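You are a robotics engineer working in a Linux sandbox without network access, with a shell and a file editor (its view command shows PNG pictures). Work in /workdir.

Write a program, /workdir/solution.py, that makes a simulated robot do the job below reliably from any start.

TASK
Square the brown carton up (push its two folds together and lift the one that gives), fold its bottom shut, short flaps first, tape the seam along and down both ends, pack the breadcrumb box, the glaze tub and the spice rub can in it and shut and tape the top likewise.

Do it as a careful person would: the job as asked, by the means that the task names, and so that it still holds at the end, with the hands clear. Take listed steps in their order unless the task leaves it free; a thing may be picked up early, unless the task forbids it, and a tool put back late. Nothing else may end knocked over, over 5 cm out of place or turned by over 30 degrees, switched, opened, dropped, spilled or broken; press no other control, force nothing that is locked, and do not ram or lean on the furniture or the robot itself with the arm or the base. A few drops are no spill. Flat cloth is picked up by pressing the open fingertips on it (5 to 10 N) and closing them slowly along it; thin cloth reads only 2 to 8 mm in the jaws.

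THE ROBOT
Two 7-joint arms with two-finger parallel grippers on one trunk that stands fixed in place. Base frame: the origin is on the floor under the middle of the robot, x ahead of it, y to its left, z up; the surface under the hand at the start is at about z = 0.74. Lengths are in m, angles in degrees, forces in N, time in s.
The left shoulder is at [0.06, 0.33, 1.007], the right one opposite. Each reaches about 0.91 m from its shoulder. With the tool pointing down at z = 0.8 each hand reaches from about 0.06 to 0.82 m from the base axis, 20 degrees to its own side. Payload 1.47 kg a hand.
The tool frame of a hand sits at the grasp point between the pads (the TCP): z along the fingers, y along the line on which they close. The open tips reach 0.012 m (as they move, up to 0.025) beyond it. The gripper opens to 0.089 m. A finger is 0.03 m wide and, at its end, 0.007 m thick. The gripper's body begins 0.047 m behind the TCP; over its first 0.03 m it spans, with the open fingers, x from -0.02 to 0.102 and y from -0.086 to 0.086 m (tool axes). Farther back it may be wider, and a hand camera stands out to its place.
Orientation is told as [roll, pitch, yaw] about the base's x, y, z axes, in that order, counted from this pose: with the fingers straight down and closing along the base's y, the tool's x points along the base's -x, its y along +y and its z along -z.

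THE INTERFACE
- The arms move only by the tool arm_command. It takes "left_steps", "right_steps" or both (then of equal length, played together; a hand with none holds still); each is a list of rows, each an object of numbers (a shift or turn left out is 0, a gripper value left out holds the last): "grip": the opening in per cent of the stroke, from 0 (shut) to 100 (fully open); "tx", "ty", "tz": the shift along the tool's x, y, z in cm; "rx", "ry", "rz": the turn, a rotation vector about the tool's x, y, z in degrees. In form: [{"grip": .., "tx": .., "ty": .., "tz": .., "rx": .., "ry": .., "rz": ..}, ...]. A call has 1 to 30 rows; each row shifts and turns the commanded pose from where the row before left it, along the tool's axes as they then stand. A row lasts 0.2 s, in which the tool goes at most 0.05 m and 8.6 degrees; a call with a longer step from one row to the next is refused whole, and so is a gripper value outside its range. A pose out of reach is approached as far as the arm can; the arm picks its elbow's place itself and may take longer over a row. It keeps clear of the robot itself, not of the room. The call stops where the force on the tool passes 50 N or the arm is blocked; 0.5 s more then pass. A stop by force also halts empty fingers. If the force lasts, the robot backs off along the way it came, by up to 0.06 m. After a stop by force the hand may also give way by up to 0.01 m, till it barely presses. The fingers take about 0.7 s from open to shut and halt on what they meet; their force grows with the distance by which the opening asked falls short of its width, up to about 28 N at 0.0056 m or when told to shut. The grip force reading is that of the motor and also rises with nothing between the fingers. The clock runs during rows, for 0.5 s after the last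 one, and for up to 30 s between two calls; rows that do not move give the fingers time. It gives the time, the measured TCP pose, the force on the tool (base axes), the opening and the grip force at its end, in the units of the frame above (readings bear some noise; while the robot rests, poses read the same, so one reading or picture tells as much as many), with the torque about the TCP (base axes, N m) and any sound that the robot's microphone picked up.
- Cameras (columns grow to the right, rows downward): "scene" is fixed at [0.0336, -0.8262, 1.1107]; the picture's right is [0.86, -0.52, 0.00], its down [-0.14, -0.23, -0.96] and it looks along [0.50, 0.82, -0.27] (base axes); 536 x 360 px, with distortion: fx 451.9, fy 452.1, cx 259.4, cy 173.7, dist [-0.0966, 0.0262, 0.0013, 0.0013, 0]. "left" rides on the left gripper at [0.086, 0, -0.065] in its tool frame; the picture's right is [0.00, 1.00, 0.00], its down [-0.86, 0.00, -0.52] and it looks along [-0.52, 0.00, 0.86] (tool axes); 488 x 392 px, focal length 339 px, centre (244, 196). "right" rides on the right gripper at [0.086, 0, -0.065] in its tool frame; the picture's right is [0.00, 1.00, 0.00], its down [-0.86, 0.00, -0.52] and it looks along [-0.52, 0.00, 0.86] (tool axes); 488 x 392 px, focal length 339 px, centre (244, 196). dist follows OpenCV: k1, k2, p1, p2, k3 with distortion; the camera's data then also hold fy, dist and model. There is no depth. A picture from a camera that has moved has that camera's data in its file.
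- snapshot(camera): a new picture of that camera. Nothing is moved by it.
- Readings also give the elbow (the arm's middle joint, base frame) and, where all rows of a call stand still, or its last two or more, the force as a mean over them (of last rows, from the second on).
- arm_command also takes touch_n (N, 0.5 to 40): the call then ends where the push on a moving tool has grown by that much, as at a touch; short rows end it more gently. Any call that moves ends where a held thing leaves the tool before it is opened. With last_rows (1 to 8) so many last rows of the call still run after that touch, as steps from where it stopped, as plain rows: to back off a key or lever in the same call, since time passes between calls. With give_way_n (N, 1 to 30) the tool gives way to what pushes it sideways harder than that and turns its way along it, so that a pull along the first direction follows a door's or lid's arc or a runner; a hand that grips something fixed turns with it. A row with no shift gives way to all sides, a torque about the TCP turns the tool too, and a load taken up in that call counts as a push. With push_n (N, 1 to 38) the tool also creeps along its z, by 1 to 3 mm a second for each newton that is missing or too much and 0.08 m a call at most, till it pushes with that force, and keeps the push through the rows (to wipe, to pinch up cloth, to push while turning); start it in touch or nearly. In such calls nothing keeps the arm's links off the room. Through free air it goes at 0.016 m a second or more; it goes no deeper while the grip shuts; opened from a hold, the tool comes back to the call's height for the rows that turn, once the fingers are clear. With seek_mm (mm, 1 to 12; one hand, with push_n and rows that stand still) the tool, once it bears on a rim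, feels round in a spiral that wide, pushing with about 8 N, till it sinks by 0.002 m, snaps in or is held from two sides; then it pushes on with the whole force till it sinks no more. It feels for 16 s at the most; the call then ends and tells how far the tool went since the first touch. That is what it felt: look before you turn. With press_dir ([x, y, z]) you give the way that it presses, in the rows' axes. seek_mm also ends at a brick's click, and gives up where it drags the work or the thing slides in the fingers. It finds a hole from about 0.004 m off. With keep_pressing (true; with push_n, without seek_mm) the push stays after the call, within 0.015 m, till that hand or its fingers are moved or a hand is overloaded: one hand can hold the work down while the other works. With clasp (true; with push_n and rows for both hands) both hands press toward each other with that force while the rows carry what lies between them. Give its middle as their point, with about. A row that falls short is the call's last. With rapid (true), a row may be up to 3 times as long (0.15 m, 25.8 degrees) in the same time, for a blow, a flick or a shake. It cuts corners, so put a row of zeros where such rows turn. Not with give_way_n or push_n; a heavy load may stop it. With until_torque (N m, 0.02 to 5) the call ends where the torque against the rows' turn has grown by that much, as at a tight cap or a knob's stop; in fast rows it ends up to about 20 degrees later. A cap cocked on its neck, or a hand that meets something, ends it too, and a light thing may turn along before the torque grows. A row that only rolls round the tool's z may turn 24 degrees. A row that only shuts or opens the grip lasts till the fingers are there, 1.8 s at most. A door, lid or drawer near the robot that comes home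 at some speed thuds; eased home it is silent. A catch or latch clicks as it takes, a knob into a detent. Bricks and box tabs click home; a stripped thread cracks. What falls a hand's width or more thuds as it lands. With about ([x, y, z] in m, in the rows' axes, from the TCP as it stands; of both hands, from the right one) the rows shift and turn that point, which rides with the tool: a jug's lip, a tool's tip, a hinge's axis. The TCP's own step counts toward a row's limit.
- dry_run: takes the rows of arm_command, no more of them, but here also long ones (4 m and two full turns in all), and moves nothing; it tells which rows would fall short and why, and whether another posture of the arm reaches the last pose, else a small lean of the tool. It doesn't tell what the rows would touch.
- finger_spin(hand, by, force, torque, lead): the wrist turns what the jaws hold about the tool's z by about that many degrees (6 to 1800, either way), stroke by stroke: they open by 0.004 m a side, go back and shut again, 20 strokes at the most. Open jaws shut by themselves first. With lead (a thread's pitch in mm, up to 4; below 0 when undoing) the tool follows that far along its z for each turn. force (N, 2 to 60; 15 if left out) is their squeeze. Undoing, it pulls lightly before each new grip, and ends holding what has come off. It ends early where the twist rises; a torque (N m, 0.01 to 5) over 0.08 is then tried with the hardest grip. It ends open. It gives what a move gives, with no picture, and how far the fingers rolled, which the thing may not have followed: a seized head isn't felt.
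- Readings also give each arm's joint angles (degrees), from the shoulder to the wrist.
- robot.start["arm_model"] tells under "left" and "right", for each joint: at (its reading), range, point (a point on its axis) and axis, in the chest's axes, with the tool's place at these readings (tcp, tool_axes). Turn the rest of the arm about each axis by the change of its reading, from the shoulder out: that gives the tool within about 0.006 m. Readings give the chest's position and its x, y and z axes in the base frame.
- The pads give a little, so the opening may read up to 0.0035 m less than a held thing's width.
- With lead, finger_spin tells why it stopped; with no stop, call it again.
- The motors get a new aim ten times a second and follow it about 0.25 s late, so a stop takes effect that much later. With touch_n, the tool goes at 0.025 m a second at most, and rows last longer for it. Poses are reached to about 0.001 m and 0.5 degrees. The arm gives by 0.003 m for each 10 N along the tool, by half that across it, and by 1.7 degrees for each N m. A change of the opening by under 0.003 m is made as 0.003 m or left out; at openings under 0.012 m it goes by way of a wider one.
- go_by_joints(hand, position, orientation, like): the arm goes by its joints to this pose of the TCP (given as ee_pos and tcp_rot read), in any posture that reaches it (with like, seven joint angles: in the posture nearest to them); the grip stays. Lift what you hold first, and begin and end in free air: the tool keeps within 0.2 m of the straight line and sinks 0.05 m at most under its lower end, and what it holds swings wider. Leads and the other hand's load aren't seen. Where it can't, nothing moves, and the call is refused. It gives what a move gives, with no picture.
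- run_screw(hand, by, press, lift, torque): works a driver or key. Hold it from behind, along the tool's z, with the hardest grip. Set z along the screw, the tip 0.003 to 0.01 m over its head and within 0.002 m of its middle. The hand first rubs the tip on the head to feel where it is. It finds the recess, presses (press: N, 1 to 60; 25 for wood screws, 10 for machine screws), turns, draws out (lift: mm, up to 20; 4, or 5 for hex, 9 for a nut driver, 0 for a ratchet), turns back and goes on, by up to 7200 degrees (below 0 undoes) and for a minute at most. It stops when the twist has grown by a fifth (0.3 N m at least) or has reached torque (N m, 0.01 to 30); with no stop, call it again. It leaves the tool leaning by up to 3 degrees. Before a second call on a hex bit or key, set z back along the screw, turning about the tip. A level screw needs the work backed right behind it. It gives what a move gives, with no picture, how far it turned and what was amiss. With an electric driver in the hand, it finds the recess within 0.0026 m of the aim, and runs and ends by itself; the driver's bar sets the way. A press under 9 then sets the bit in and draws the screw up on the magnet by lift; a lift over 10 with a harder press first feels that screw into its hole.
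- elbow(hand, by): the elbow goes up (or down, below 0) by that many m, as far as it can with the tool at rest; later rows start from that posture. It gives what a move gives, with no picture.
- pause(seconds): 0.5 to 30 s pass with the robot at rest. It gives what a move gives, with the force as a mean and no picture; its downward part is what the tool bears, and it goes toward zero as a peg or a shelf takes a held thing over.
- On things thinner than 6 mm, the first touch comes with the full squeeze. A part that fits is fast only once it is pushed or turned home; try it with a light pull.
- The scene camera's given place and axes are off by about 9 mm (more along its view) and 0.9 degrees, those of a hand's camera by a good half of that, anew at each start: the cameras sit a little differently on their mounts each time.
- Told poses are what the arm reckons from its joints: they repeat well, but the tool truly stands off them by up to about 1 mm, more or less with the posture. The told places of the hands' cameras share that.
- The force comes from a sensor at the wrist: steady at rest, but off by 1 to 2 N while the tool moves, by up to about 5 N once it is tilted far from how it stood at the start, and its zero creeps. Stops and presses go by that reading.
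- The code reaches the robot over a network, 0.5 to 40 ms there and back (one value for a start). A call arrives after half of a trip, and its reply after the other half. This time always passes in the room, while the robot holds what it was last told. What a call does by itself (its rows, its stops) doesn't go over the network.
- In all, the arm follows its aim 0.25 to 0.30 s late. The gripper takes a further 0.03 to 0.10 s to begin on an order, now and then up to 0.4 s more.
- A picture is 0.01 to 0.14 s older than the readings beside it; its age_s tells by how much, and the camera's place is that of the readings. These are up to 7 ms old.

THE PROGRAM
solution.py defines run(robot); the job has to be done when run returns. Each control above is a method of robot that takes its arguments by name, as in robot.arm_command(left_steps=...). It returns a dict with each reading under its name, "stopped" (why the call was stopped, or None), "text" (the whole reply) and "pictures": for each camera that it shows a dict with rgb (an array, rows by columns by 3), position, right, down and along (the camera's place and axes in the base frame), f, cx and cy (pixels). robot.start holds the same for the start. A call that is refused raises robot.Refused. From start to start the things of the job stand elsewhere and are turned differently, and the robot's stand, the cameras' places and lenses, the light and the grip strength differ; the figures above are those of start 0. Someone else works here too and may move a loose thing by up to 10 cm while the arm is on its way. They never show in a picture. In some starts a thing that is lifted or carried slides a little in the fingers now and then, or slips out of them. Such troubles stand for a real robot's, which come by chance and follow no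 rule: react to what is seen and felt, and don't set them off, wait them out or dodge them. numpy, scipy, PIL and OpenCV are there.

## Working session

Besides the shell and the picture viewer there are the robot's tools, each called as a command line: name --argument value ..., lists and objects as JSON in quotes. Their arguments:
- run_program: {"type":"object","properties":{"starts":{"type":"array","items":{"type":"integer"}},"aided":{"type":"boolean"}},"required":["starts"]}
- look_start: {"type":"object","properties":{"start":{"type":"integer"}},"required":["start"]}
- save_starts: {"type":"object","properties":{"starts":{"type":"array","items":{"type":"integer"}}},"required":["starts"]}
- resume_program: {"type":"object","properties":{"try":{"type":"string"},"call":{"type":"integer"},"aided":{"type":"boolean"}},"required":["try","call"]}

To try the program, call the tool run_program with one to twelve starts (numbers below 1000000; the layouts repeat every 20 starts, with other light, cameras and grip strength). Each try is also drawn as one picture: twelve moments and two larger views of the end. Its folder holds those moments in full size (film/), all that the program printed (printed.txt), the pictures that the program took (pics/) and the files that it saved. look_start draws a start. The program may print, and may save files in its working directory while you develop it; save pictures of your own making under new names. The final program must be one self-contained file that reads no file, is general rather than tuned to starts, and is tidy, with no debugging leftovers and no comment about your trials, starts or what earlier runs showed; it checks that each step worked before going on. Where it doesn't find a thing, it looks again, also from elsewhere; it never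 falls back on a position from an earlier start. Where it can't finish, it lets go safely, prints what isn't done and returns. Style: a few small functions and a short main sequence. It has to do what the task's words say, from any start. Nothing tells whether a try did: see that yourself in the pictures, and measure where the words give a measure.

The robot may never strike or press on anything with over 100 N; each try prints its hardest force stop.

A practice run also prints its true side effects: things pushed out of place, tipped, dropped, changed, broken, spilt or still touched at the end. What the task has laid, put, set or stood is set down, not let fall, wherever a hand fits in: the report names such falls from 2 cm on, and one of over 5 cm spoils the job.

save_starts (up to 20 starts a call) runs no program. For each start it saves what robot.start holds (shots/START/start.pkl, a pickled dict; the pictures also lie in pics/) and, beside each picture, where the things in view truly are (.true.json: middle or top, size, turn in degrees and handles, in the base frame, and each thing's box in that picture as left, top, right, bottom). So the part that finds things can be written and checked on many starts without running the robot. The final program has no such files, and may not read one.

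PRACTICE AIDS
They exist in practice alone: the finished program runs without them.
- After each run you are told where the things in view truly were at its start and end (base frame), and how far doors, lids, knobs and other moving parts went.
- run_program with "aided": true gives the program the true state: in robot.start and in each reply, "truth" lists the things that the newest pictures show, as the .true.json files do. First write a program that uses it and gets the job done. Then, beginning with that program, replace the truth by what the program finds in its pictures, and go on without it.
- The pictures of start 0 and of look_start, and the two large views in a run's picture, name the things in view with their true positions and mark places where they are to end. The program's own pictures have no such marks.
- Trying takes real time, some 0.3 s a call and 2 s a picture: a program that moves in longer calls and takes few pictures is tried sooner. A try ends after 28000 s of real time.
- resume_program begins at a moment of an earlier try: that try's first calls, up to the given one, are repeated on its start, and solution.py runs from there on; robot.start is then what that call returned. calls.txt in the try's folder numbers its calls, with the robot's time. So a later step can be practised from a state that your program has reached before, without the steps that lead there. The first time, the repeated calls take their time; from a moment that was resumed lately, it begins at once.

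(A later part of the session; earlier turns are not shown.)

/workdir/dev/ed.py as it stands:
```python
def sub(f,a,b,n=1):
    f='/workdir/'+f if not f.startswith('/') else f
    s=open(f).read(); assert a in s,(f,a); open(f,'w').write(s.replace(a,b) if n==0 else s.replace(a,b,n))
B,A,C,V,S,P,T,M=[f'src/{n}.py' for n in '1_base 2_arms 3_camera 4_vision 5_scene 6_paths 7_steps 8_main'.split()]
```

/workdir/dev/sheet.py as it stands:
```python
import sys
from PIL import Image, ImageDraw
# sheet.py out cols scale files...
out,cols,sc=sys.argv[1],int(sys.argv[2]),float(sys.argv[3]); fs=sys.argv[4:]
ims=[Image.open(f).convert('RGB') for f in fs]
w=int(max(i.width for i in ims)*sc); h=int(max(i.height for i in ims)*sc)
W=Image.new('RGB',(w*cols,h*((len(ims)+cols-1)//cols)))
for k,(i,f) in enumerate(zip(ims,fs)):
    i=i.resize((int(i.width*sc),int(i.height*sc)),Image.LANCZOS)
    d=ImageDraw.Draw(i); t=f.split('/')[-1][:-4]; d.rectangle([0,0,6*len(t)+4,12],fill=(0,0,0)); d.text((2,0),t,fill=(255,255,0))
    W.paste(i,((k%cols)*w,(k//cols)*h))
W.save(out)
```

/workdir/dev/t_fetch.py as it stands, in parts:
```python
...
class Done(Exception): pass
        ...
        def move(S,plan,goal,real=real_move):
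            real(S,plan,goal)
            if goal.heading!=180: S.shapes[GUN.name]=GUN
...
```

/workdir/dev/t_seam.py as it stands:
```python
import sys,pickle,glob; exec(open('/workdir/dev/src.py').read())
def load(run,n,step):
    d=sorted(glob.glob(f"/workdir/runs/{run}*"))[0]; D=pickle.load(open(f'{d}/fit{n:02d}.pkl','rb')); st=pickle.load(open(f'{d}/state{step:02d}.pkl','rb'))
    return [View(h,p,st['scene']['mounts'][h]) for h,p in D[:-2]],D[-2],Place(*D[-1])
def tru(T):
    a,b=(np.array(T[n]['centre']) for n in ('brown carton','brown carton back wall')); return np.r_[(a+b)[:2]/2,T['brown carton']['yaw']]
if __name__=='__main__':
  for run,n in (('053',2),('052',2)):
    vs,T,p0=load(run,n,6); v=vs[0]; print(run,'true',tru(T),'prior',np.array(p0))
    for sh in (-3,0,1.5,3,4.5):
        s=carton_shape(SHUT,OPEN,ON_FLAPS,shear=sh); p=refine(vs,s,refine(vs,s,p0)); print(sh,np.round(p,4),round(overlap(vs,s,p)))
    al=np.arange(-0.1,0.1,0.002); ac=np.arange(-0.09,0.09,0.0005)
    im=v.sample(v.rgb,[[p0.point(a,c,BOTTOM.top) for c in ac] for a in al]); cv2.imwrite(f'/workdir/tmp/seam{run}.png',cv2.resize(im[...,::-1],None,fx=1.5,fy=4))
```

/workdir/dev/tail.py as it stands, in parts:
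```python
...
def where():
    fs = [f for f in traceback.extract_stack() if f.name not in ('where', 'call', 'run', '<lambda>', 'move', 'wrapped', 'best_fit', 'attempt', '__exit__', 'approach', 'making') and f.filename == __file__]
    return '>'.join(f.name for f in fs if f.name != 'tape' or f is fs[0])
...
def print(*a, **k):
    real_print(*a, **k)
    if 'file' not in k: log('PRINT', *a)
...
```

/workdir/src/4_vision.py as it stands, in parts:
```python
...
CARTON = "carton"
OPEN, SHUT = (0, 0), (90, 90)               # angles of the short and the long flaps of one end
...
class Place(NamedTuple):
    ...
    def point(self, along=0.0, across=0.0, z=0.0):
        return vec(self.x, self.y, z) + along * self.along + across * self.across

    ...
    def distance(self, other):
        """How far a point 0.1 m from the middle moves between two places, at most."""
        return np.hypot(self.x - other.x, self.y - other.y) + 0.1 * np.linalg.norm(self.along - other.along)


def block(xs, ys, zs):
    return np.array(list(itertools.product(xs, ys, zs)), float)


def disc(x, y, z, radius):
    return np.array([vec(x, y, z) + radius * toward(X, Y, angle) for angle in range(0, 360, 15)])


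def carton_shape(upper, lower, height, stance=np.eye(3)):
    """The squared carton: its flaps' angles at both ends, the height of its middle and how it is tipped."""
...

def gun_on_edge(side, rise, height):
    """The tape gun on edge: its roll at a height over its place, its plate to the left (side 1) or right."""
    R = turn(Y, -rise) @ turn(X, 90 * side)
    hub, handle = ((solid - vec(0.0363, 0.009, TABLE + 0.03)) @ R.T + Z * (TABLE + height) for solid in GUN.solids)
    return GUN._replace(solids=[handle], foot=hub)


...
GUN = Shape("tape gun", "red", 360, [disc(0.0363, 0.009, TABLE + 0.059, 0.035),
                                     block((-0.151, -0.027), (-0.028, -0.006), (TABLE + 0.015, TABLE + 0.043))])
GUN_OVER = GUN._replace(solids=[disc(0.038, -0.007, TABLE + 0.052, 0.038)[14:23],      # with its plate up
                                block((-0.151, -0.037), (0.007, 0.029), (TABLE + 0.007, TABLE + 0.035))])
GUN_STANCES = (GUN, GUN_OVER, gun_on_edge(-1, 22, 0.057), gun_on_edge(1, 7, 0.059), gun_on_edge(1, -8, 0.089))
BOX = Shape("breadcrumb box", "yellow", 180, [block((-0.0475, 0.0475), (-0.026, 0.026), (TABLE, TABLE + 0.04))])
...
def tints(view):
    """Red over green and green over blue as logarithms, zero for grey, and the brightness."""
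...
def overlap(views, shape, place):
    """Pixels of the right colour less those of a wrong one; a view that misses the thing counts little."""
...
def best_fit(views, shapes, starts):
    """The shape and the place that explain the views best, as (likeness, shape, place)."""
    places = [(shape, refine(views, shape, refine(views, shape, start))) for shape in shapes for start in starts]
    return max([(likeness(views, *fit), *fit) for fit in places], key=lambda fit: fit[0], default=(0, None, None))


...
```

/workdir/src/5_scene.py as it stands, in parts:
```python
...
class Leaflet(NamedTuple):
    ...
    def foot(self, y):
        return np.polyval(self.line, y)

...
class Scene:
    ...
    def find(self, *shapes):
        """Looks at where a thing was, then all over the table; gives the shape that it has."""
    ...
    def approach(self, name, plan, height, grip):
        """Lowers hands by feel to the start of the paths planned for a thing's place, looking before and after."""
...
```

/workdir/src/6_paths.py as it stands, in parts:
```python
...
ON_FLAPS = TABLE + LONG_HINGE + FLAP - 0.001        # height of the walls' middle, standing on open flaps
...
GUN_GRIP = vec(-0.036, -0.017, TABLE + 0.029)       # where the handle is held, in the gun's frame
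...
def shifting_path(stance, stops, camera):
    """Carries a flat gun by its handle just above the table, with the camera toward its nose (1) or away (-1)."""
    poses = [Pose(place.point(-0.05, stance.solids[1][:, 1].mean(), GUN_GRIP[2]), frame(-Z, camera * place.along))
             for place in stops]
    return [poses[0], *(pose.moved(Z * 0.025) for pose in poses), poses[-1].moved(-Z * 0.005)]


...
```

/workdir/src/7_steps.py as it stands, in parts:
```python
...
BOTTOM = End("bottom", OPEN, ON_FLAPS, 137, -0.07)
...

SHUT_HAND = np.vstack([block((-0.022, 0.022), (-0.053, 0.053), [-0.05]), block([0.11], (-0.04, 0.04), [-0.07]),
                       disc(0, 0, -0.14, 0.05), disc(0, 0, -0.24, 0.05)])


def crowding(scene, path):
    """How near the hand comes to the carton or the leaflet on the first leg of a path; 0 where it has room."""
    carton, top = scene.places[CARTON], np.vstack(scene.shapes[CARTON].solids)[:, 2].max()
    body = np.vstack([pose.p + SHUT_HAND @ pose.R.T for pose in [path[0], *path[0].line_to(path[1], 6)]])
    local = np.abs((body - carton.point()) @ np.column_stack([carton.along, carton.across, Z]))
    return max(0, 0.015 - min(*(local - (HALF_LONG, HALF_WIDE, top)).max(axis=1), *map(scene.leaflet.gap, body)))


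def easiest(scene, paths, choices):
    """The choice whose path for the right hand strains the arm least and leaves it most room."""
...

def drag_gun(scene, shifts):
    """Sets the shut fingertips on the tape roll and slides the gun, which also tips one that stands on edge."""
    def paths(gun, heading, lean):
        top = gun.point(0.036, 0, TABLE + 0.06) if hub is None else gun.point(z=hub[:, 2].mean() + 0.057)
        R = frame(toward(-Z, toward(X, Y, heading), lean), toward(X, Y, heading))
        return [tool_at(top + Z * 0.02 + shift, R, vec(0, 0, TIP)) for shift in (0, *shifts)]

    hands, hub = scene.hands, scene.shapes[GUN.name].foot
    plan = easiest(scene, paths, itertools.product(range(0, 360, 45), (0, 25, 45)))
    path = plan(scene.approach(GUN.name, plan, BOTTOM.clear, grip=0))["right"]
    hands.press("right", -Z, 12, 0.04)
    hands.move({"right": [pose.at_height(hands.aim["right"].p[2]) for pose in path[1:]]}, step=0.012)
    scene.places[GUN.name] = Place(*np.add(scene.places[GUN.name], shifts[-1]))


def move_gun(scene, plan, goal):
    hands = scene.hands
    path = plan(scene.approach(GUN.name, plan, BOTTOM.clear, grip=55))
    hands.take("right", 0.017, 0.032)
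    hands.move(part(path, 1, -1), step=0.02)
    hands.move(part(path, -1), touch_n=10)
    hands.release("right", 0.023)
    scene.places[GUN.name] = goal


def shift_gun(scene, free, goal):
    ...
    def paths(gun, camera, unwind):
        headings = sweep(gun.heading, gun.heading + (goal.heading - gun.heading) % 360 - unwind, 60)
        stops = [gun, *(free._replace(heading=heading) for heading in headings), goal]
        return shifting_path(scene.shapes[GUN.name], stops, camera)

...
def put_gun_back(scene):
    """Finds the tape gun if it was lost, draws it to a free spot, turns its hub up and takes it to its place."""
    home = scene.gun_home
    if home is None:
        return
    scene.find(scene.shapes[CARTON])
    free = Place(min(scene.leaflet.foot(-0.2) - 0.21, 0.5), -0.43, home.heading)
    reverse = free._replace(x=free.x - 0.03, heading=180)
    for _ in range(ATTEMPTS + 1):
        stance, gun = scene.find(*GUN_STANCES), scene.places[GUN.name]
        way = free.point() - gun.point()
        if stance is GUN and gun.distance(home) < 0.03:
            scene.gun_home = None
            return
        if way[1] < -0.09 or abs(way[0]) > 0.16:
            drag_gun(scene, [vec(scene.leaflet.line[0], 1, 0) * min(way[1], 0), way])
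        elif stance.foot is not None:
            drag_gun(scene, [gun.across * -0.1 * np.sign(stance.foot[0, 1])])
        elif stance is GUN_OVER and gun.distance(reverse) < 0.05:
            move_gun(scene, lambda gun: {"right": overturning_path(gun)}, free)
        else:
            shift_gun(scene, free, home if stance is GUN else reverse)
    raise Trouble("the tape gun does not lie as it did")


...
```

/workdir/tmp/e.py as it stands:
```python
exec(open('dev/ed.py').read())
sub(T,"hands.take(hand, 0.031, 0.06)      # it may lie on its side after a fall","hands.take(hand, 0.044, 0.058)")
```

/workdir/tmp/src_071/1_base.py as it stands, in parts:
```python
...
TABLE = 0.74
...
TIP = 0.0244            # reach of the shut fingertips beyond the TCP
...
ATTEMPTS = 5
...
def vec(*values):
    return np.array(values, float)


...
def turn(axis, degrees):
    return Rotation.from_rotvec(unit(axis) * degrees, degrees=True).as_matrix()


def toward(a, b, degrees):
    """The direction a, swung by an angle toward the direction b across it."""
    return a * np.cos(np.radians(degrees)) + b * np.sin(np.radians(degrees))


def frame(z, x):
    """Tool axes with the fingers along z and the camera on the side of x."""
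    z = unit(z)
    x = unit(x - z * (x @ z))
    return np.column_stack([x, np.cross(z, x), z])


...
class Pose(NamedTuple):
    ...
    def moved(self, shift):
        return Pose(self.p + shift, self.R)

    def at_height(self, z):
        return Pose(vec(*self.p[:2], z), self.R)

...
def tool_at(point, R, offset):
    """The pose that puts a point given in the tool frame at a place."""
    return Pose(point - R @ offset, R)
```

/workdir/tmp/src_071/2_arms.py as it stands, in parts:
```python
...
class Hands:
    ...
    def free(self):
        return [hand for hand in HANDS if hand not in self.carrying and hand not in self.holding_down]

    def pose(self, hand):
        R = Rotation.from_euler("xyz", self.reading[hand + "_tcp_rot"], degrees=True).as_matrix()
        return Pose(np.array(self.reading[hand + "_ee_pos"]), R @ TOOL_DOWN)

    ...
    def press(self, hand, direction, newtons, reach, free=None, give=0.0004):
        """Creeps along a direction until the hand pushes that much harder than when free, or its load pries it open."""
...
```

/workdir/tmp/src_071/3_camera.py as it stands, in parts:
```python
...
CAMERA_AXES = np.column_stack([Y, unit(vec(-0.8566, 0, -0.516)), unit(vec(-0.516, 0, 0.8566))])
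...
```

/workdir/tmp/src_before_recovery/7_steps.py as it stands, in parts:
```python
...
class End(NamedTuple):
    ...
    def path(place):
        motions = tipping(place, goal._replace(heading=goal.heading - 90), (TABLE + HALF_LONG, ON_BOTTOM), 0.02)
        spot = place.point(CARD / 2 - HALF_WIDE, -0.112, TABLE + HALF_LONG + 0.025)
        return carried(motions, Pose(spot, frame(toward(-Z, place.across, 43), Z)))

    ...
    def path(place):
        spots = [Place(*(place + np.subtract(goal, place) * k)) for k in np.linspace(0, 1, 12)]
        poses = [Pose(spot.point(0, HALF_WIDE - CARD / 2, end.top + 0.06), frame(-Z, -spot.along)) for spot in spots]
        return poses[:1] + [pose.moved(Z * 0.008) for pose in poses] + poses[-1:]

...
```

View /workdir/tmp/a.png

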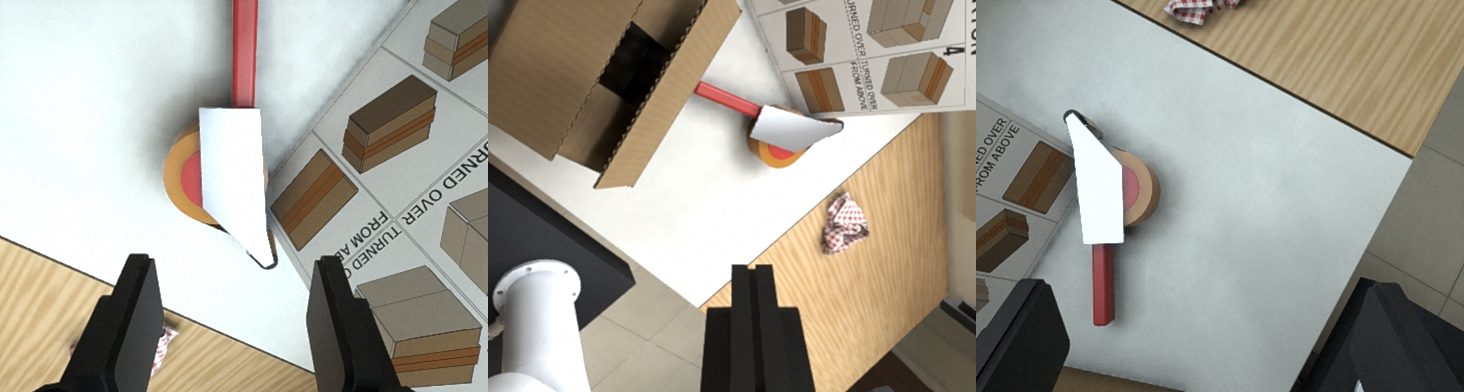

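```bash
cd /workdir; sed -n '204,484p' runs/074_start11/log.txt | grep -v ' snap \|withdraw\|swing\|\[0/1\].*identify\|identify.*\[0/1\]' | cut -c1-215 | sed 's/attempt>//; s/experiment>//; s/put_gun_back>//; s/|L[^|]*|/|/' | grep -v 'press>shift.*F\[.* -\?0\.[0-9]\] \|still_there' | head -70
```

```text
DROP 0 fell 28/32 [0.571, -0.028, 0.769] -100.0 0 t=261 home [ 0.519 -0.389  9.337]  mid=[ 0.389 -0.062  0.866] yaw=-151.0 tilt=9
   FIT#49 find>identify tape gun[3/5] 0.01 [ 0.524 -0.371 -1.72 ] from [ 0.519 -0.39   8.43 ] (2 views 0.2s) TRUE 
161 292.1 drag_gun>ready right=8 |R [0.567 -0.06  1.043] F[0.3 0.3 -0.3] w0.0
163 300.8 drag_gun right=10 touch_n=5 |R [0.567 -0.059 0.844] F[0.  0.3 -0.8] w0.0
174 327.2 drag_gun>ready right=8 |R [0.567 -0.066 1.043] F[0.4 0.4 -1.1] w0.0
176 335.9 drag_gun right=10 touch_n=5 |R [0.567 -0.065 0.844] F[0.2 0.4 -0.5] w0.0
179 337.7 drag_gun>press>shift right=1 |R [0.567 -0.066 0.838] F[0.4 0.1 0. ] w0.0
181 339.3 drag_gun>press>shift right=1 |R [0.568 -0.065 0.835] F[-0.1 -0.1 3.8] w0.0
182 340.0 drag_gun>press>shift right=1 |R [0.568 -0.065 0.834] F[-0.5 0.  6.6] w0.0
183 340.8 drag_gun>press>shift right=1 |R [0.568 -0.064 0.834] F[0. 0. 9.3] w0.0
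184 341.6 drag_gun>press>shift right=1 |R [0.568 -0.064 0.834] F[0.1 -0.2 10.4] w0.0
185 342.4 drag_gun>press>shift right=1 |R [0.569 -0.064 0.834] F[0. -0.3 11.8] w0.0
186 349.1 drag_gun right=30 |R [0.591 -0.425 0.826] F[0.3 0.2 -0.7] w0.0
187 353.3 drag_gun right=18 |R [0.415 -0.462 0.826] F[0.8 0.4 -1. ] w0.0
   FIT#72 find>identify tape gun[3/5] 0.02 [  0.401  -0.424 -86.771] from [  0.423  -0.423 -99.255] (2 views 0.3s) TRUE 
197 376.7 drag_gun>ready right=8 |R [0.57 -0.063 1.043] F[0.8 0. -0.2] w0.0
199 385.4 drag_gun right=10 touch_n=5 |R [0.57 -0.064 0.844] F[0.7 0.2 -0.5] w0.0
205 389.4 drag_gun>press>shift right=1 |R [0.571 -0.063 0.829] F[0.5 0.2 0. ] w0.0
208 391.8 drag_gun>press>shift right=1 |R [0.571 -0.063 0.822] F[0.9 0.9 1.7] w0.0
209 392.5 drag_gun>press>shift right=1 |R [0.571 -0.063 0.822] F[-1.9 -0.7 7.3] w0.0
210 393.3 drag_gun>press>shift right=1 |R [0.571 -0.063 0.822] F[-3.6 -1.4 10.6] w0.0
211 394.1 drag_gun>press>shift right=1 |R [0.571 -0.063 0.822] F[-4.1 -2. 12. ] w0.0
212 400.7 drag_gun right=30 |R [0.595 -0.414 0.822] F[0.5 3.5 9.8] w0.0
213 405.1 drag_gun right=19 |R [0.419 -0.453 0.822] F[4.8 0.8 9.6] w0.0
   FIT#89 find>identify tape gun[0/5] 0.47 [   0.441   -0.425 -141.186] from [   0.445   -0.43  -143.549] (2 views 0.3s) TRUE [0.414, -0.417, 0.769] yaw=-101.0 tilt=0
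222 424.5 shift_gun>move_gun>ready right=2 |R [0.409 -0.364 1.044] F[0.5 0. -0.5] w49.1
224 436.0 shift_gun>move_gun right=14 touch_n=5 |R [0.41 -0.365 0.77 ] F[0.9 0.1 -0.1] w49.1
226 437.3 shift_gun>move_gun>take>shift right=1 |R [0.41 -0.365 0.77 ] F[0.6 0.1 -0.4] w22.0 GRIP28.4
227 442.5 shift_gun>move_gun right=23 |R [0.473 -0.414 0.795] F[0.4 -0.3 -3.1] w22.0
228 444.6 shift_gun>move_gun right=1 touch_n=10 |R [0.474 -0.414 0.77 ] F[0.5 0.4 -2.3] w22.0 STOP stopped in row 1 (right hand): the force on the tool
229 445.6 shift_gun>move_gun>release>shift right=1 |R [0.474 -0.414 0.77 ] F[0.8 0.3 -0.6] w44.8
   FIT#115 find>identify tape gun[0/5] 0.97 [ 0.524 -0.387 10.619] from [ 0.519 -0.389  9.337] (2 views 0.3s) TRUE [0.522, -0.389, 0.769] yaw=10.0 tilt=0
DROP 0 OK [0.522, -0.389, 0.769] 10.0 0 t=454 home [ 0.519 -0.389  9.337]  mid=[ 0.356 -0.043  0.866] yaw=-155.0 tilt=9
239 463.3 ready right=5 |R [0.492 -0.409 0.89 ] F[1.3 0.5 0.3] w44.8
241 468.8 experiment right=7 touch_n=5 |R [0.491 -0.41  0.768] F[0.5 0.1 -0.5] w44.8
243 469.9 take>shift right=1 |R [0.491 -0.41  0.769] F[1.1 -0.7 3.6] w22.0 GRIP27.6
244 476.4 experiment right=30 |R [0.609 -0.125 1.153] F[-0.5 -0.9 -4.4] w22.0
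245 477.4 experiment right=1 |R [0.616 -0.093 1.153] F[0.  0.5 -4.4] w22.0
246 478.8 shift right=1 |R [0.617 -0.094 1.153] F[0.1 0.3 -0.4] w88.4 heard: thud
247 480.3 wait seconds=1 |R [0.617 -0.094 1.153] F[0.4 0.2 -0.3] w88.7
DROP 1 fell 31/32 [0.551, 0.035, 0.769] -103.0 0 t=480 home [ 0.519 -0.389  9.337]  mid=[ 0.351 -0.042  0.866] yaw=-154.0 tilt=9
   FIT#119 find>identify tape gun[3/5] 0.01 [ 0.566 -0.367 -8.314] from [ 0.524 -0.388 10.252] (2 views 0.3s) TRUE [0.551, 0.035, 0.769] yaw=-103.0 tilt=0
   FIT#130 find><genexpr>>identify tape gun[4/5] 0.07 [ 0.439 -0.448 20.942] from [ 0.524 -0.388 10.252] (6 views 0.7s) TRUE [0.551, 0.035, 0.769] yaw=-103.0 tilt=0
279 538.8 drag_gun>ready right=9 |R [0.545 -0.001 1.044] F[0.9 -0.2 -0.7] w0.0
281 547.4 drag_gun right=10 touch_n=5 |R [0.545 -0.001 0.845] F[0.9 0.6 -0.5] w0.0
290 553.8 drag_gun>press>shift right=1 |R [0.546 -0.001 0.822] F[1.4 -0.5 2. ] w0.0
291 554.5 drag_gun>press>shift right=1 |R [0.546 -0.   0.822] F[-0.6 -2.5 6.9] w0.0
292 555.3 drag_gun>press>shift right=1 |R [0.546 -0.   0.822] F[-2.2 -3.1 10.2] w0.0
293 556.1 drag_gun>press>shift right=1 |R [0.546 -0.   0.822] F[-1. -2.9 11.3] w0.0
294 562.7 drag_gun right=30 |R [0.571 -0.354 0.822] F[-0.2 4.2 11.6] w0.0
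295 567.5 drag_gun right=21 |R [0.441 -0.465 0.822] F[4.6 1.3 11.2] w0.0
   FIT#156 find>identify tape gun[0/5] 0.97 [   0.45    -0.429 -109.736] from [   0.445   -0.43  -102.6  ] (2 views 0.3s) TRUE [0.449, -0.429, 0.769] yaw=-110.0 tilt=0
304 585.5 shift_gun>move_gun>ready right=2 |R [0.45 -0.376 1.043] F[1.1 0.5 -0.4] w48.8
306 597.8 shift_gun>move_gun right=14 touch_n=5 |R [0.451 -0.376 0.77 ] F[1.  0.3 -0.7] w48.8
308 599.1 shift_gun>move_gun>take>shift right=1 |R [0.451 -0.376 0.77 ] F[-0.1 0.5 -0.2] w22.0 GRIP28.1
309 602.1 shift_gun>move_gun right=24 |R [0.393 -0.384 0.793] F[1.8 -0.8 -3.9] w28.1 STOP stopped in row 13 (right hand): the force on the tool passed
PRINT Trying to fetch: the arm was stopped: stopped in row 13 (right hand): the force on the tool passed its limit at 66 N (the readings are from after the stop); the commanded pose is now the measured one.
```

```bash
cd /workdir; sed -n '204,300p' runs/074_start11/log.txt | grep 'still_there' | cut -c1-200; sed -n '203,244p' runs/074_start3/log.txt | grep -v ' snap \|withdraw\|swing' | cut -c1-200 | sed 's/attempt>//; s/experiment>//; s/put_gun_back>//; s/|L[^|]*|/|/' | grep -v 'gun\[0/1\] 0\.[0-6]\|press'; cat dev/t_gun.py
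```

```text
   FIT#64 experiment>put_gun_back>drag_gun>still_there tape gun[0/1] 0.95 [   0.615   -0.065 -191.938] from [   0.596   -0.036 -139.967] (1 views 0.0s) TRUE [0.571, -0.028, 0.769] yaw=-100.0 tilt=0
   FIT#65 experiment>put_gun_back>drag_gun>still_there tape gun[0/1] 0.43 [   0.573   -0.019 -101.983] from [   0.596   -0.036 -139.967] (1 views 0.0s) TRUE [0.571, -0.028, 0.769] yaw=-100.0 tilt=0
   FIT#70 experiment>put_gun_back>drag_gun>still_there tape gun[0/1] 0.98 [  0.574  -0.029 -99.019] from [  0.574  -0.029 -99.491] (1 views 0.0s) TRUE [0.571, -0.028, 0.769] yaw=-100.0 tilt=0
   FIT#71 experiment>put_gun_back>drag_gun>still_there tape gun[0/1] 0.93 [  0.574  -0.029 -97.581] from [  0.574  -0.029 -99.255] (1 views 0.0s) TRUE [0.571, -0.028, 0.769] yaw=-100.0 tilt=0
   FIT#87 experiment>put_gun_back>drag_gun>still_there tape gun[0/1] 0.91 [   0.615   -0.058 -180.876] from [   0.598   -0.041 -143.549] (1 views 0.0s) TRUE [0.571, -0.028, 0.769] yaw=-100.0 tilt=0
DROP 0 fell 19/31 [0.635, -0.311, 0.801] -134.0 90 t=243 home [ 0.51  -0.457 -5.535]  mid=[ 0.488 -0.113  0.866] yaw=-171.0 tilt=9
   FIT#47 find>identify carton[0/1] 0.96 [   0.486   -0.111 -172.263] from [   0.486   -0.112 -172.02 ] (2 views 0.1s) TRUE  mid=[ 0.488 -0.113  0.866] yaw=-171.0 tilt=90 bb=47
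   FIT#48 find>identify tape gun[2/5] 0.01 [ 0.516 -0.469 -2.519] from [ 0.51  -0.459 -6.565] (2 views 0.2s) TRUE [0.635, -0.311, 0.801] yaw=-134.0 tilt=90
   FIT#55 find>identify tape gun[0/1] 0.93 [   0.614   -0.343 -129.088] from [   0.621   -0.342 -126.565] (2 views 0.1s) TRUE [0.635, -0.311, 0.801] yaw=-134.0 tilt=90
155 262.8 drag_gun>ready right=4 |R [0.614 -0.343 1.044] F[0. -0.1 0.2] w0.0
   FIT#56 drag_gun>still_there tape gun[0/1] 0.97 [   0.603   -0.339 -134.577] from [   0.614   -0.343 -129.088] (1 views 0.0s) TRUE [0.635, -0.311, 0.801] yaw=-134.0 tilt=90
157 268.0 drag_gun right=6 touch_n=5 |R [0.614 -0.344 0.93 ] F[0. 0.1 0.4] w0.0
   FIT#57 drag_gun>still_there tape gun[0/1] 0.98 [   0.601   -0.337 -136.587] from [   0.614   -0.343 -129.088] (1 views 0.0s) TRUE [0.635, -0.311, 0.801] yaw=-134.0 tilt=90
"""t_gun.py run:fit:step ... -> best fit of every stance"""
import sys; sys.path.insert(0,'/workdir/dev')
from t_seam import *
ims=[]
for a in sys.argv[1:]:
    run,n,step=a.split(':'); r=load(run,int(n),int(step)); views=r[0]; T=[x for x in r if isinstance(x,dict) and ('red tape gun' in x)]
    g=T[0]['red tape gun'] if T else {}; o=f"{a} {len(views)}v {g.get('centre')} {g.get('yaw')} {g.get('tilt')}"; F=[]
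    for s in GUN_STANCES:
        f=best_fit(views,[s],guesses(views,s,0)); F.append(f); o+=f" | {f[0]:.2f}"+(f" {f[2].x:.3f} {f[2].y:.3f} {f[2].heading:.0f}" if f[0]>.7 else '')
    print(o); f=max(F,key=lambda f:f[0])
    for v in views[-2:]:
        im=v.rgb.copy()
        if f[1]:
            for k,c in((1,(0,255,0)),(2,(0,255,255))): cv2.drawContours(im,cv2.findContours((silhouette(v,f[1],f[2])>=k).astype(np.uint8),cv2.RETR_LIST,cv2.CHAIN_APPROX_NONE)[0],-1,c,1)
        ims.append(im)
cv2.imwrite('/workdir/tmp/a.png',np.hstack(ims[:2])[...,::-1])
```

```bash
cd /workdir; sed -n '204,235p' runs/074_start11/log.txt | grep 'FIT#' | cut -c1-170 | sed 's/experiment>put_gun_back>//' | awk '$5>0.8'; python3 dev/sheet.py tmp/a.png 1 1 runs/074_start3/fit55.jpg runs/074_start11/fit58.jpg; python3 dev/sheet.py tmp/b.png 3 1 runs/074_start3/fit56.jpg runs/074_start11/fit64.jpg runs/074_start11/fit70.jpg; python3 dev/sheet.py tmp/c.png 1 1 tmp/a.png tmp/b.png >/dev/null; python3 -c "
from PIL import Image
a=Image.open('/workdir/runs/074_start3/fit55.jpg');b=Image.open('/workdir/runs/074_start3/fit56.jpg');c=Image.open('/workdir/runs/074_start11/fit58.jpg');d=Image.open('/workdir/runs/074_start11/fit64.jpg')
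W=Image.new('RGB',(1464,784));W.paste(a,(0,0));W.paste(b,(976,0));W.paste(c,(0,392));W.paste(d,(976,392));W.save('/workdir/tmp/a.png')"
```

```text
   FIT#45 find>identify carton[0/1] 0.86 [   0.391   -0.061 -151.929] from [   0.444   -0.102 -167.666] (2 views 0.1s) TRUE  mid=[ 0.389 -0.062  0
   FIT#46 find>identify carton[0/1] 0.22 [   0.622   -0.613 -140.664] from [   0.592   -0.494 -137.666] (2 views 0.1s) TRUE  mid=[ 0.389 -0.062  0
   FIT#47 find>identify carton[0/1] 0.86 [   0.391   -0.061 -151.956] from [   0.406   -0.046 -152.666] (2 views 0.1s) TRUE  mid=[ 0.389 -0.062  0
   FIT#48 find>identify carton[0/1] -0.07 [   0.921   -0.237 -247.515] from [   0.739   -0.185 -227.666] (2 views 0.1s) TRUE  mid=[ 0.389 -0.062  
   FIT#50 find>identify tape gun[0/1] 0.93 [   0.596   -0.036 -139.967] from [   0.594   -0.038 -141.57 ] (2 views 0.0s) TRUE 
   FIT#60 find>identify tape gun[0/1] 0.81 [  0.577  -0.159 -83.07 ] from [  0.585  -0.19  -81.57 ] (2 views 0.1s) TRUE 
```

View /workdir/tmp/a.png

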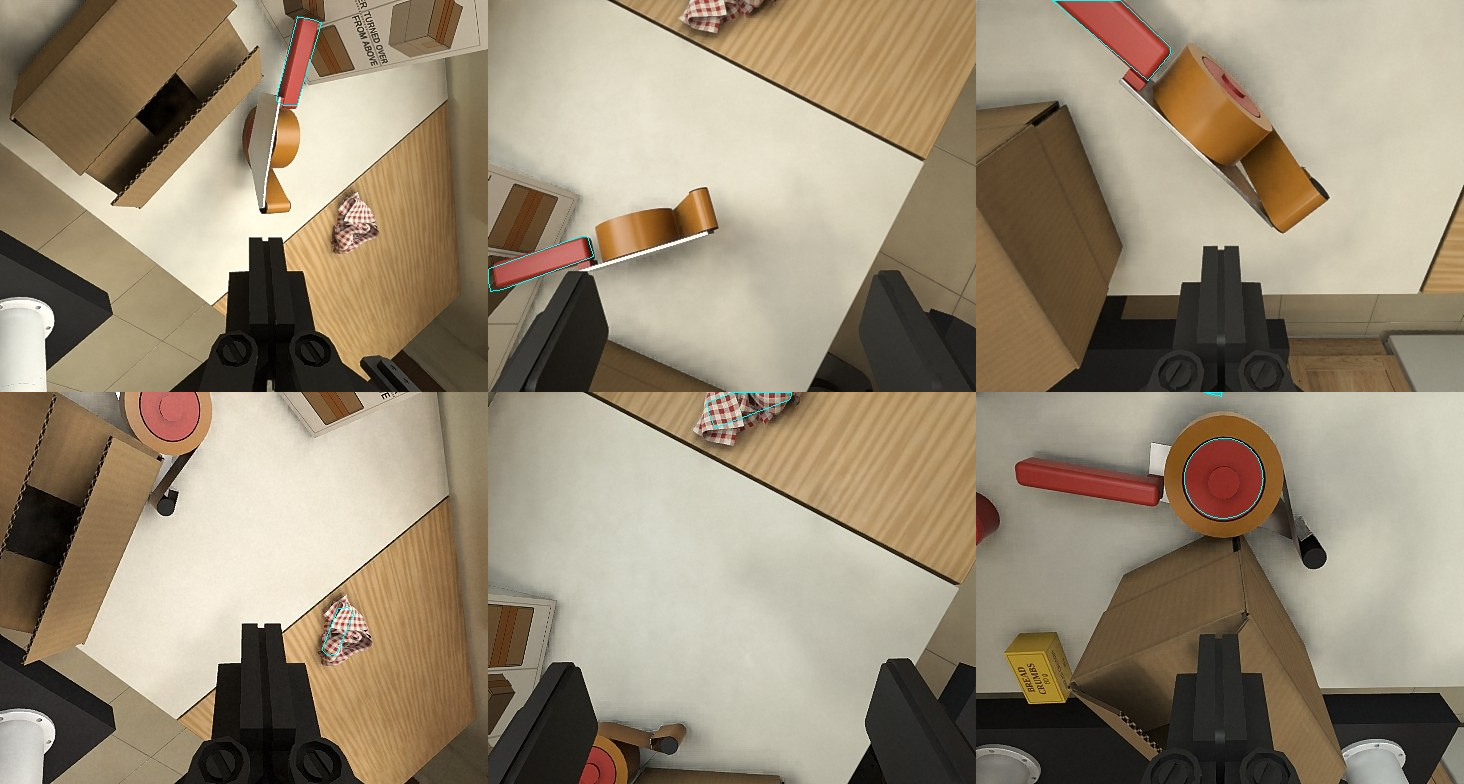

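```bash
cd /workdir; cat dev/src.py; sed -n 1,25p dev/t_seam.py; python3 - <<'E'
import sys; sys.path.insert(0,'/workdir/dev')
from src import *
import pickle
np.set_printoptions(precision=3,suppress=True)
d=pickle.load(open('/workdir/runs/074_start11/fit71.pkl','rb')); p=d[0][1]
R=np.array([p['right'],p['down'],p['along']]).T@CAMERA_AXES.T; print(R)
tcp=vec(.568,-.065,.836); c=Place(.389,-.062,-151)
sh=carton_shape((88,47),OPEN,ON_FLAPS); 
pts=np.vstack(sh.solids); w=pts@np.array([c.along,c.across,Z])+c.point()
loc=(w-tcp)@R
o=np.argsort(np.hypot(loc[:,0],loc[:,1])); 
for i in o[:40]:
    if loc[i,2]<-.02: print(pts[i],loc[i])
E
```

```text
import sys,glob,pickle,warnings; warnings.simplefilter('ignore')
sys.path.insert(0,'/workdir/dev')
for f in sorted(glob.glob('/workdir/src/*.py')): exec(compile(open(f).read(),f,'exec'))
np.set_printoptions(precision=3,suppress=True,linewidth=200)
START=pickle.load(open('/workdir/shots/0/start.pkl','rb'))
import sys,pickle,glob; exec(open('/workdir/dev/src.py').read())
def load(run,n,step):
    d=sorted(glob.glob(f"/workdir/runs/{run}*"))[0]; D=pickle.load(open(f'{d}/fit{n:02d}.pkl','rb')); st=pickle.load(open(f'{d}/state{step:02d}.pkl','rb'))
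    return [View(h,p,st['scene']['mounts'][h]) for h,p in D[:-2]],D[-2],Place(*D[-1])
def tru(T):
    a,b=(np.array(T[n]['centre']) for n in ('brown carton','brown carton back wall')); return np.r_[(a+b)[:2]/2,T['brown carton']['yaw']]
if __name__=='__main__':
  for run,n in (('053',2),('052',2)):
    vs,T,p0=load(run,n,6); v=vs[0]; print(run,'true',tru(T),'prior',np.array(p0))
    for sh in (-3,0,1.5,3,4.5):
        s=carton_shape(SHUT,OPEN,ON_FLAPS,shear=sh); p=refine(vs,s,refine(vs,s,p0)); print(sh,np.round(p,4),round(overlap(vs,s,p)))
    al=np.arange(-0.1,0.1,0.002); ac=np.arange(-0.09,0.09,0.0005)
    im=v.sample(v.rgb,[[p0.point(a,c,BOTTOM.top) for c in ac] for a in al]); cv2.imwrite(f'/workdir/tmp/seam{run}.png',cv2.resize(im[...,::-1],None,fx=1.5,fy=4))
[[ 1.     0.004 -0.   ]
 [ 0.005 -1.     0.002]
 [-0.    -0.002 -1.   ]]
[-0.109  0.075  0.913] [-0.047  0.009 -0.077]
[-0.107  0.079  0.917] [-0.047  0.014 -0.081]
[-0.107  0.075  0.917] [-0.049  0.011 -0.081]
[-0.107  0.072  0.915] [-0.05   0.008 -0.079]
[-0.107  0.072  0.911] [-0.05   0.008 -0.075]
[-0.105  0.075  0.913] [-0.05   0.011 -0.077]
[-0.104  0.078  0.918] [-0.05   0.015 -0.082]
[-0.104  0.076  0.916] [-0.051  0.013 -0.08 ]
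[-0.104  0.023  0.97 ] [-0.077 -0.034 -0.134]
[-0.104  0.02   0.968] [-0.078 -0.036 -0.131]
[-0.104 -0.02   0.968] [-0.098 -0.072 -0.131]
[-0.104 -0.023  0.97 ] [-0.099 -0.074 -0.134]
[-0.031  0.072  0.917] [-0.117  0.044 -0.081]
[-0.031  0.072  0.914] [-0.117  0.044 -0.078]
[-0.107 -0.072  0.915] [-0.12  -0.119 -0.079]
[-0.107 -0.072  0.911] [-0.12  -0.119 -0.075]
[-0.109 -0.075  0.913] [-0.119 -0.122 -0.077]
[-0.107 -0.075  0.917] [-0.121 -0.121 -0.081]
[-0.105 -0.075  0.913] [-0.123 -0.12  -0.077]
```

```bash
cd /workdir; python3 - <<'E'
exec(open('dev/ed.py').read())
sub(V,'''def gun_on_edge(side, rise, height):
    """The tape gun on edge: its roll at a height over its place, its plate to the left (side 1) or right."""
    R = turn(Y, -rise) @ turn(X, 90 * side)
    hub, handle = ((solid - vec(0.0363, 0.009, TABLE + 0.03)) @ R.T + Z * (TABLE + height) for solid in GUN.solids)
''','''def gun_on_edge(side, rise):
    """The tape gun standing on its roll with its nose raised by an angle and its plate to the left (1) or right."""
    R = turn(Y, -rise) @ turn(X, 90 * side)
    hub, handle = ((solid - vec(0.0363, 0.009, TABLE + 0.03)) @ R.T + Z * (TABLE + 0.058) for solid in GUN.solids)
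''')
sub(V,"GUN_STANCES = (GUN, GUN_OVER, gun_on_edge(-1, 22, 0.057), gun_on_edge(1, 7, 0.059), gun_on_edge(1, -8, 0.089))",
"GUN_STANCES = (GUN, GUN_OVER, gun_on_edge(1, 7), *(gun_on_edge(-1, rise) for rise in (22, 7, -10, -28)))")
sub(P,'''    """Carries a flat gun by its handle just above the table, with the camera toward its nose (1) or away (-1)."""
    poses = [Pose(place.point(-0.05, stance.solids[1][:, 1].mean(), GUN_GRIP[2]), frame(-Z, camera * place.along))
             for place in stops]
    return [poses[0], *(pose.moved(Z * 0.025) for pose in poses), poses[-1].moved(-Z * 0.005)]
''','''    """Slides a flat gun over the table by its handle, with the camera toward its nose (1) or away (-1)."""
    across = stance.solids[1][:, 1].mean()
    return [Pose(place.point(-0.07, across, GUN_GRIP[2]), frame(-Z, camera * place.along)) for place in stops]
''')
s=open(T).read(); a=s.index('SHUT_HAND = '); b=s.index('def crowding')
s=s[:a]+'''SHUT_HAND = np.vstack([block((-0.022, 0.022), (-0.053, 0.053), [-0.05]), block([0.11], (-0.04, 0.04), [-0.07]),
                       block([-0.06], (-0.03, 0.03), [-0.08]), disc(0, 0, -0.14, 0.055), disc(0, 0, -0.24, 0.05)])


'''+s[b:]
a=s.index('def drag_gun'); b=s.index('def move_gun')
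s=s[:a]+'''def drag_gun(scene, shifts):
    """Presses the shut fingertips on the tape roll and draws the gun along; drawn sideways, one on edge tips over."""
    def paths(gun, heading, lean):
        top = gun.point(0.036, 0, TABLE + 0.06) if flat else gun.point(z=TABLE + 0.115)
        R = frame(toward(-Z, toward(X, Y, heading), lean), toward(X, Y, heading))
        return [tool_at(top + Z * 0.02 + shift, R, vec(0, 0, TIP)) for shift in (0, *shifts)]

    hands, flat = scene.hands, scene.shapes[GUN.name].foot is None
    plan = easiest(scene, paths, itertools.product(range(0, 360, 45), (0, 25, 45)))
    path = plan(scene.approach(GUN.name, plan, BOTTOM.clear, grip=0))["right"]
    hands.press("right", -Z, 6, 0.04)
    hands.move({"right": [pose.at_height(hands.aim["right"].p[2]) for pose in path[1:]]}, step=0.008,
               push_n=10 if flat else 5, press_dir=(-Z @ path[0].R).tolist())
    hands.aim["right"] = hands.pose("right")
    scene.places[GUN.name] = Place(*np.add(scene.places[GUN.name], shifts[-1]))


'''+s[b:]
open(T,'w').write(s)
sub(T,'''    free = Place(min(scene.leaflet.foot(-0.2) - 0.21, 0.5), -0.43, home.heading)
    reverse = free._replace(x=free.x - 0.03, heading=180)
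    for _ in range(ATTEMPTS + 1):
        stance, gun = scene.find(*GUN_STANCES), scene.places[GUN.name]
        way = free.point() - gun.point()
        if stance is GUN and gun.distance(home) < 0.03:
            scene.gun_home = None
            return
        if way[1] < -0.09 or abs(way[0]) > 0.16:
''','''    free = Place(min(scene.leaflet.foot(-0.2) - 0.21, 0.5), min(scene.places[CARTON].y - 0.28, -0.39), home.heading)
    reverse = free._replace(x=free.x - 0.03, heading=180)
    for _ in range(2 * ATTEMPTS):
        expected, stance, gun = scene.places[GUN.name], scene.find(*GUN_STANCES), scene.places[GUN.name]
        way = free.point() - gun.point()
        if np.linalg.norm(gun.point() - expected.point()) > 0.12:
            continue        # it may lie half out of these views
        if stance is GUN and gun.distance(home) < 0.03:
            scene.gun_home = None
            return
        if way[1] < -0.07 or abs(way[0]) > 0.16:
''')
sub(T,'''        stops = [gun, *(free._replace(heading=heading) for heading in headings), goal]''','''        stops = [gun, *(free._replace(heading=heading) for heading in headings), goal, goal]''')
E
grep -n "def put_gun_back" -A28 src/7_steps.py | tail -12; python3 dev/t_gun.py 074_start3:55:6 073_start11:48:6 074_start0:58:6 074_start11:58:6 2>&1 | cut -c1-330; grep -n "^DROP" -B3 runs/074_start{0,3,11,17}/log.txt | grep wait | cut -c1-70
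```

```text
415-            drag_gun(scene, [vec(scene.leaflet.line[0], 1, 0) * min(way[1], 0), way])
416-        elif stance.foot is not None:
417-            drag_gun(scene, [gun.across * -0.1 * np.sign(stance.foot[0, 1])])
418-        elif stance is GUN_OVER and gun.distance(reverse) < 0.05:
419-            move_gun(scene, lambda gun: {"right": overturning_path(gun)}, free)
420-        else:
421-            shift_gun(scene, free, home if stance is GUN else reverse)
422-    raise Trouble("the tape gun does not lie as it did")
423-
424-
425-# ---------------------------------------------------------------- taping
426-
074_start3:55:6 2v [0.635, -0.311, 0.801] -134.0 90 | 0.50 | 0.16 | 0.37 | 0.58 | 0.90 0.784 -0.150 48 | 0.84 0.762 -0.166 46 | 0.72 0.732 -0.200 43
073_start11:48:6 2v None None None | 0.68 | 0.42 | 0.80 0.773 -0.191 -87 | 0.85 0.731 -0.234 -103 | 0.89 0.746 -0.241 -86 | 0.89 0.745 -0.221 -74 | 0.87 0.736 -0.196 -66
074_start0:58:6 2v [0.537, -0.35, 0.767] -57.0 176 | 0.40 | 0.89 0.537 -0.351 -56 | 0.81 0.447 -0.180 123 | 0.78 0.566 -0.378 -60 | 0.48 | 0.42 | 0.42
074_start11:58:6 2v None None None | 0.93 0.600 -0.039 -149 | 0.40 | 0.75 0.649 -0.525 108 | 0.83 0.631 -0.527 116 | 0.67 | 0.74 0.559 -0.145 -91 | 0.78 0.685 -0.122 10
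runs/074_start0/log.txt-211-144 266.6 experiment>wait seconds=1 |L [0.
runs/074_start3/log.txt-201-142 243.4 experiment>wait seconds=1 |L [0.
runs/074_start11/log.txt-202-145 261.2 experiment>wait seconds=1 |L [0
runs/074_start11/log.txt-379-247 480.3 experiment>wait seconds=1 |L [0
runs/074_start11/log.txt-555-351 686.2 experiment>wait seconds=1 |L [0
runs/074_start17/log.txt-211-141 252.6 experiment>wait seconds=1 |L [0
```

```bash
cd /workdir; cat > dev/t_roll.py <<'E'
import sys; sys.path.insert(0,'/workdir/dev')
from t_seam import *
import re
ims=[]
for run,n,step in [a.split(':') for a in sys.argv[1:]]:
    views=load(run,int(n),int(step))[0]
    for v in views[-2:]:
        a,b,l=tints(v); im=v.rgb.copy(); m=np.zeros_like(im)
        m[...,0]=np.clip((a+b)*160,0,255); m[...,1]=np.where((a+b>1.05)&(a>.25)&(l>35),255,0); m[...,2]=np.where((a+b>.9)&(a>.25)&(l>35),255,0)
        ims.append(np.vstack([im,m]))
cv2.imwrite('/workdir/tmp/a.png',cv2.resize(np.hstack(ims)[...,::-1],None,fx=.55,fy=.55,interpolation=cv2.INTER_AREA))
E
grep -n "FIT#.*tape gun" runs/071_start57/log.txt | grep -v "tilt=0" | head -3 | cut -c1-200; python3 dev/t_roll.py 074_start3:55:6 073_start11:48:6 074_start0:58:6
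```

```text
692:   FIT#160 tape>put_gun_back>find>identify tape gun[1/2] 0.01 [ 0.632 -0.383  6.331] from [ 0.623 -0.38   5.98 ] (2 views 0.1s) TRUE [0.783, -0.319, 0.789] yaw=157.0 tilt=90
693:   FIT#161 tape>put_gun_back>find>identify tape gun[0/1] 0.46 [  0.874  -0.363 141.609] from [  0.881  -0.362 140.98 ] (2 views 0.0s) TRUE [0.783, -0.319, 0.789] yaw=157.0 tilt=90
710:   FIT#162 tape>put_gun_back>find><genexpr>>identify tape gun[1/2] 0.00 [ 0.624 -0.361 -1.137] from [ 0.623 -0.38   5.98 ] (6 views 0.3s) TRUE 
```

View /workdir/tmp/a.png

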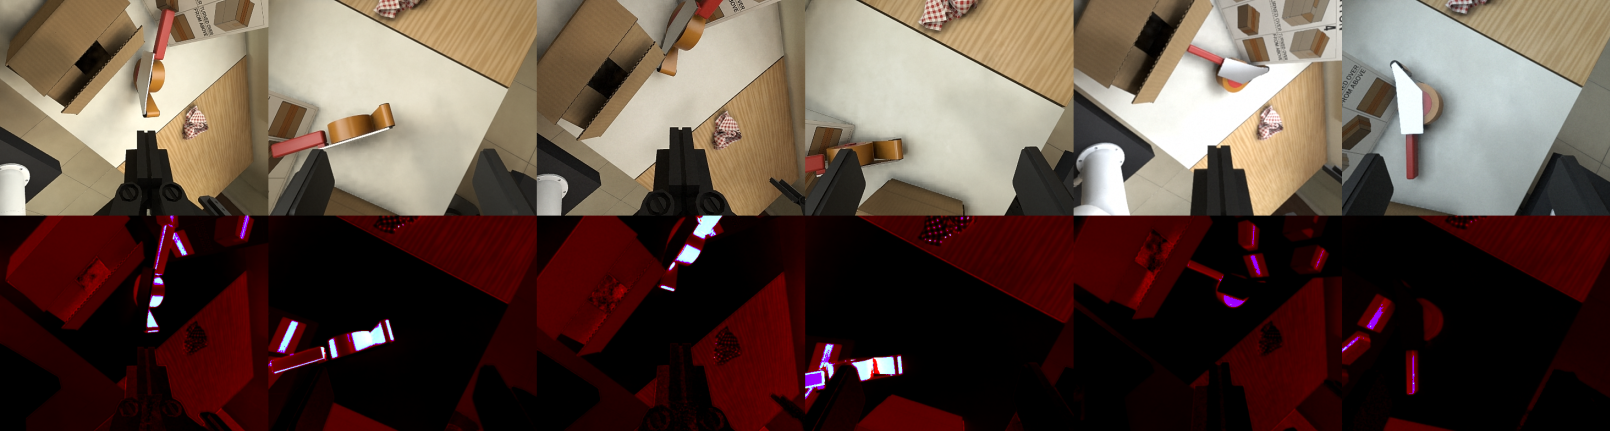

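```bash
cd /workdir; cat > /tmp/t.py <<'E'
import sys; sys.path.insert(0,'/workdir/dev')
from t_seam import *
for run,n,step,tr in (('074_start3',55,6,(.635,-.311,-134)),('074_start3',56,6,(.635,-.311,-134)),('073_start11',48,6,(.689,-.159,-144)),('071_start57',161,18,(.783,-.319,157))):
    views=load(run,n,step)[0]; t=Place(*tr); st=Place(*t.point(.036)[:2],t.heading); fl=Place(*t.point(-.214)[:2],t.heading+180)
    print(run,n,np.array(st))
    for s in GUN_STANCES[2:]:
        o=''
        for p in (st,fl):
            f=best_fit(views,[s],[p]); o+=f' | {f[0]:.2f} {overlap(views,s,f[2]):.0f} {np.array(f[2])}'
        print(o)
E
python3 /tmp/t.py
```

```text
074_start3 55 [   0.61    -0.337 -134.   ]
 | 0.46 2032 [   0.653   -0.307 -132.115] | 0.36 2079 [ 0.798 -0.135 50.155]
 | 0.49 1857 [   0.626   -0.32  -138.424] | 0.55 2180 [ 0.794 -0.155 47.133]
 | 0.89 3866 [   0.611   -0.334 -135.735] | 0.90 4003 [ 0.785 -0.151 47.867]
 | 0.75 3084 [   0.609   -0.329 -132.172] | 0.84 3533 [ 0.763 -0.166 45.991]
 | 0.51 2307 [   0.604   -0.33  -133.581] | 0.72 2790 [ 0.732 -0.2   43.247]
074_start3 56 [   0.61    -0.337 -134.   ]
 | 0.94 4239 [   0.606   -0.332 -128.079] | 0.52 3815 [ 0.766 -0.151 43.659]
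 | 0.91 4566 [   0.602   -0.337 -128.81 ] | 0.70 3884 [ 0.771 -0.151 45.458]
 | 0.93 4726 [   0.601   -0.336 -134.025] | 0.77 4251 [ 0.78  -0.155 45.114]
 | 0.91 4861 [   0.608   -0.332 -139.11 ] | 0.94 4751 [ 0.784 -0.172 43.517]
 | 0.88 4858 [   0.62    -0.319 -146.209] | 0.93 4916 [ 0.773 -0.193 45.3  ]
073_start11 48 [   0.66   -0.18 -144.  ]
 | 0.88 919 [   0.664   -0.146 -146.965] | 0.39 901 [ 0.865 -0.035 21.084]
 | 0.69 1088 [   0.687   -0.159 -135.423] | 0.60 870 [ 0.874 -0.031 25.672]
 | 0.72 1153 [   0.673   -0.172 -138.088] | 0.45 922 [ 0.888 -0.043 22.131]
 | 0.81 1616 [   0.659   -0.195 -138.083] | 0.69 1822 [ 0.846 -0.05  33.916]
 | 0.92 2010 [   0.66    -0.173 -147.165] | 0.00 0 [ 0.862 -0.033 36.   ]
071_start57 161 [  0.75   -0.305 157.   ]
 | 0.68 1601 [  0.77   -0.286 149.782] | 0.69 1522 [  0.963  -0.421 318.992]
 | 0.88 2458 [  0.751  -0.301 156.077] | 0.66 1396 [  0.963  -0.432 319.137]
 | 0.74 1902 [  0.742  -0.292 150.55 ] | 0.65 1332 [  0.976  -0.409 335.45 ]
 | 0.20 504 [  0.738  -0.307 174.944] | 0.61 1293 [  0.932  -0.412 331.233]
 | 0.08 199 [  0.738  -0.292 175.701] | 0.72 1642 [  0.894  -0.39  339.687]
```

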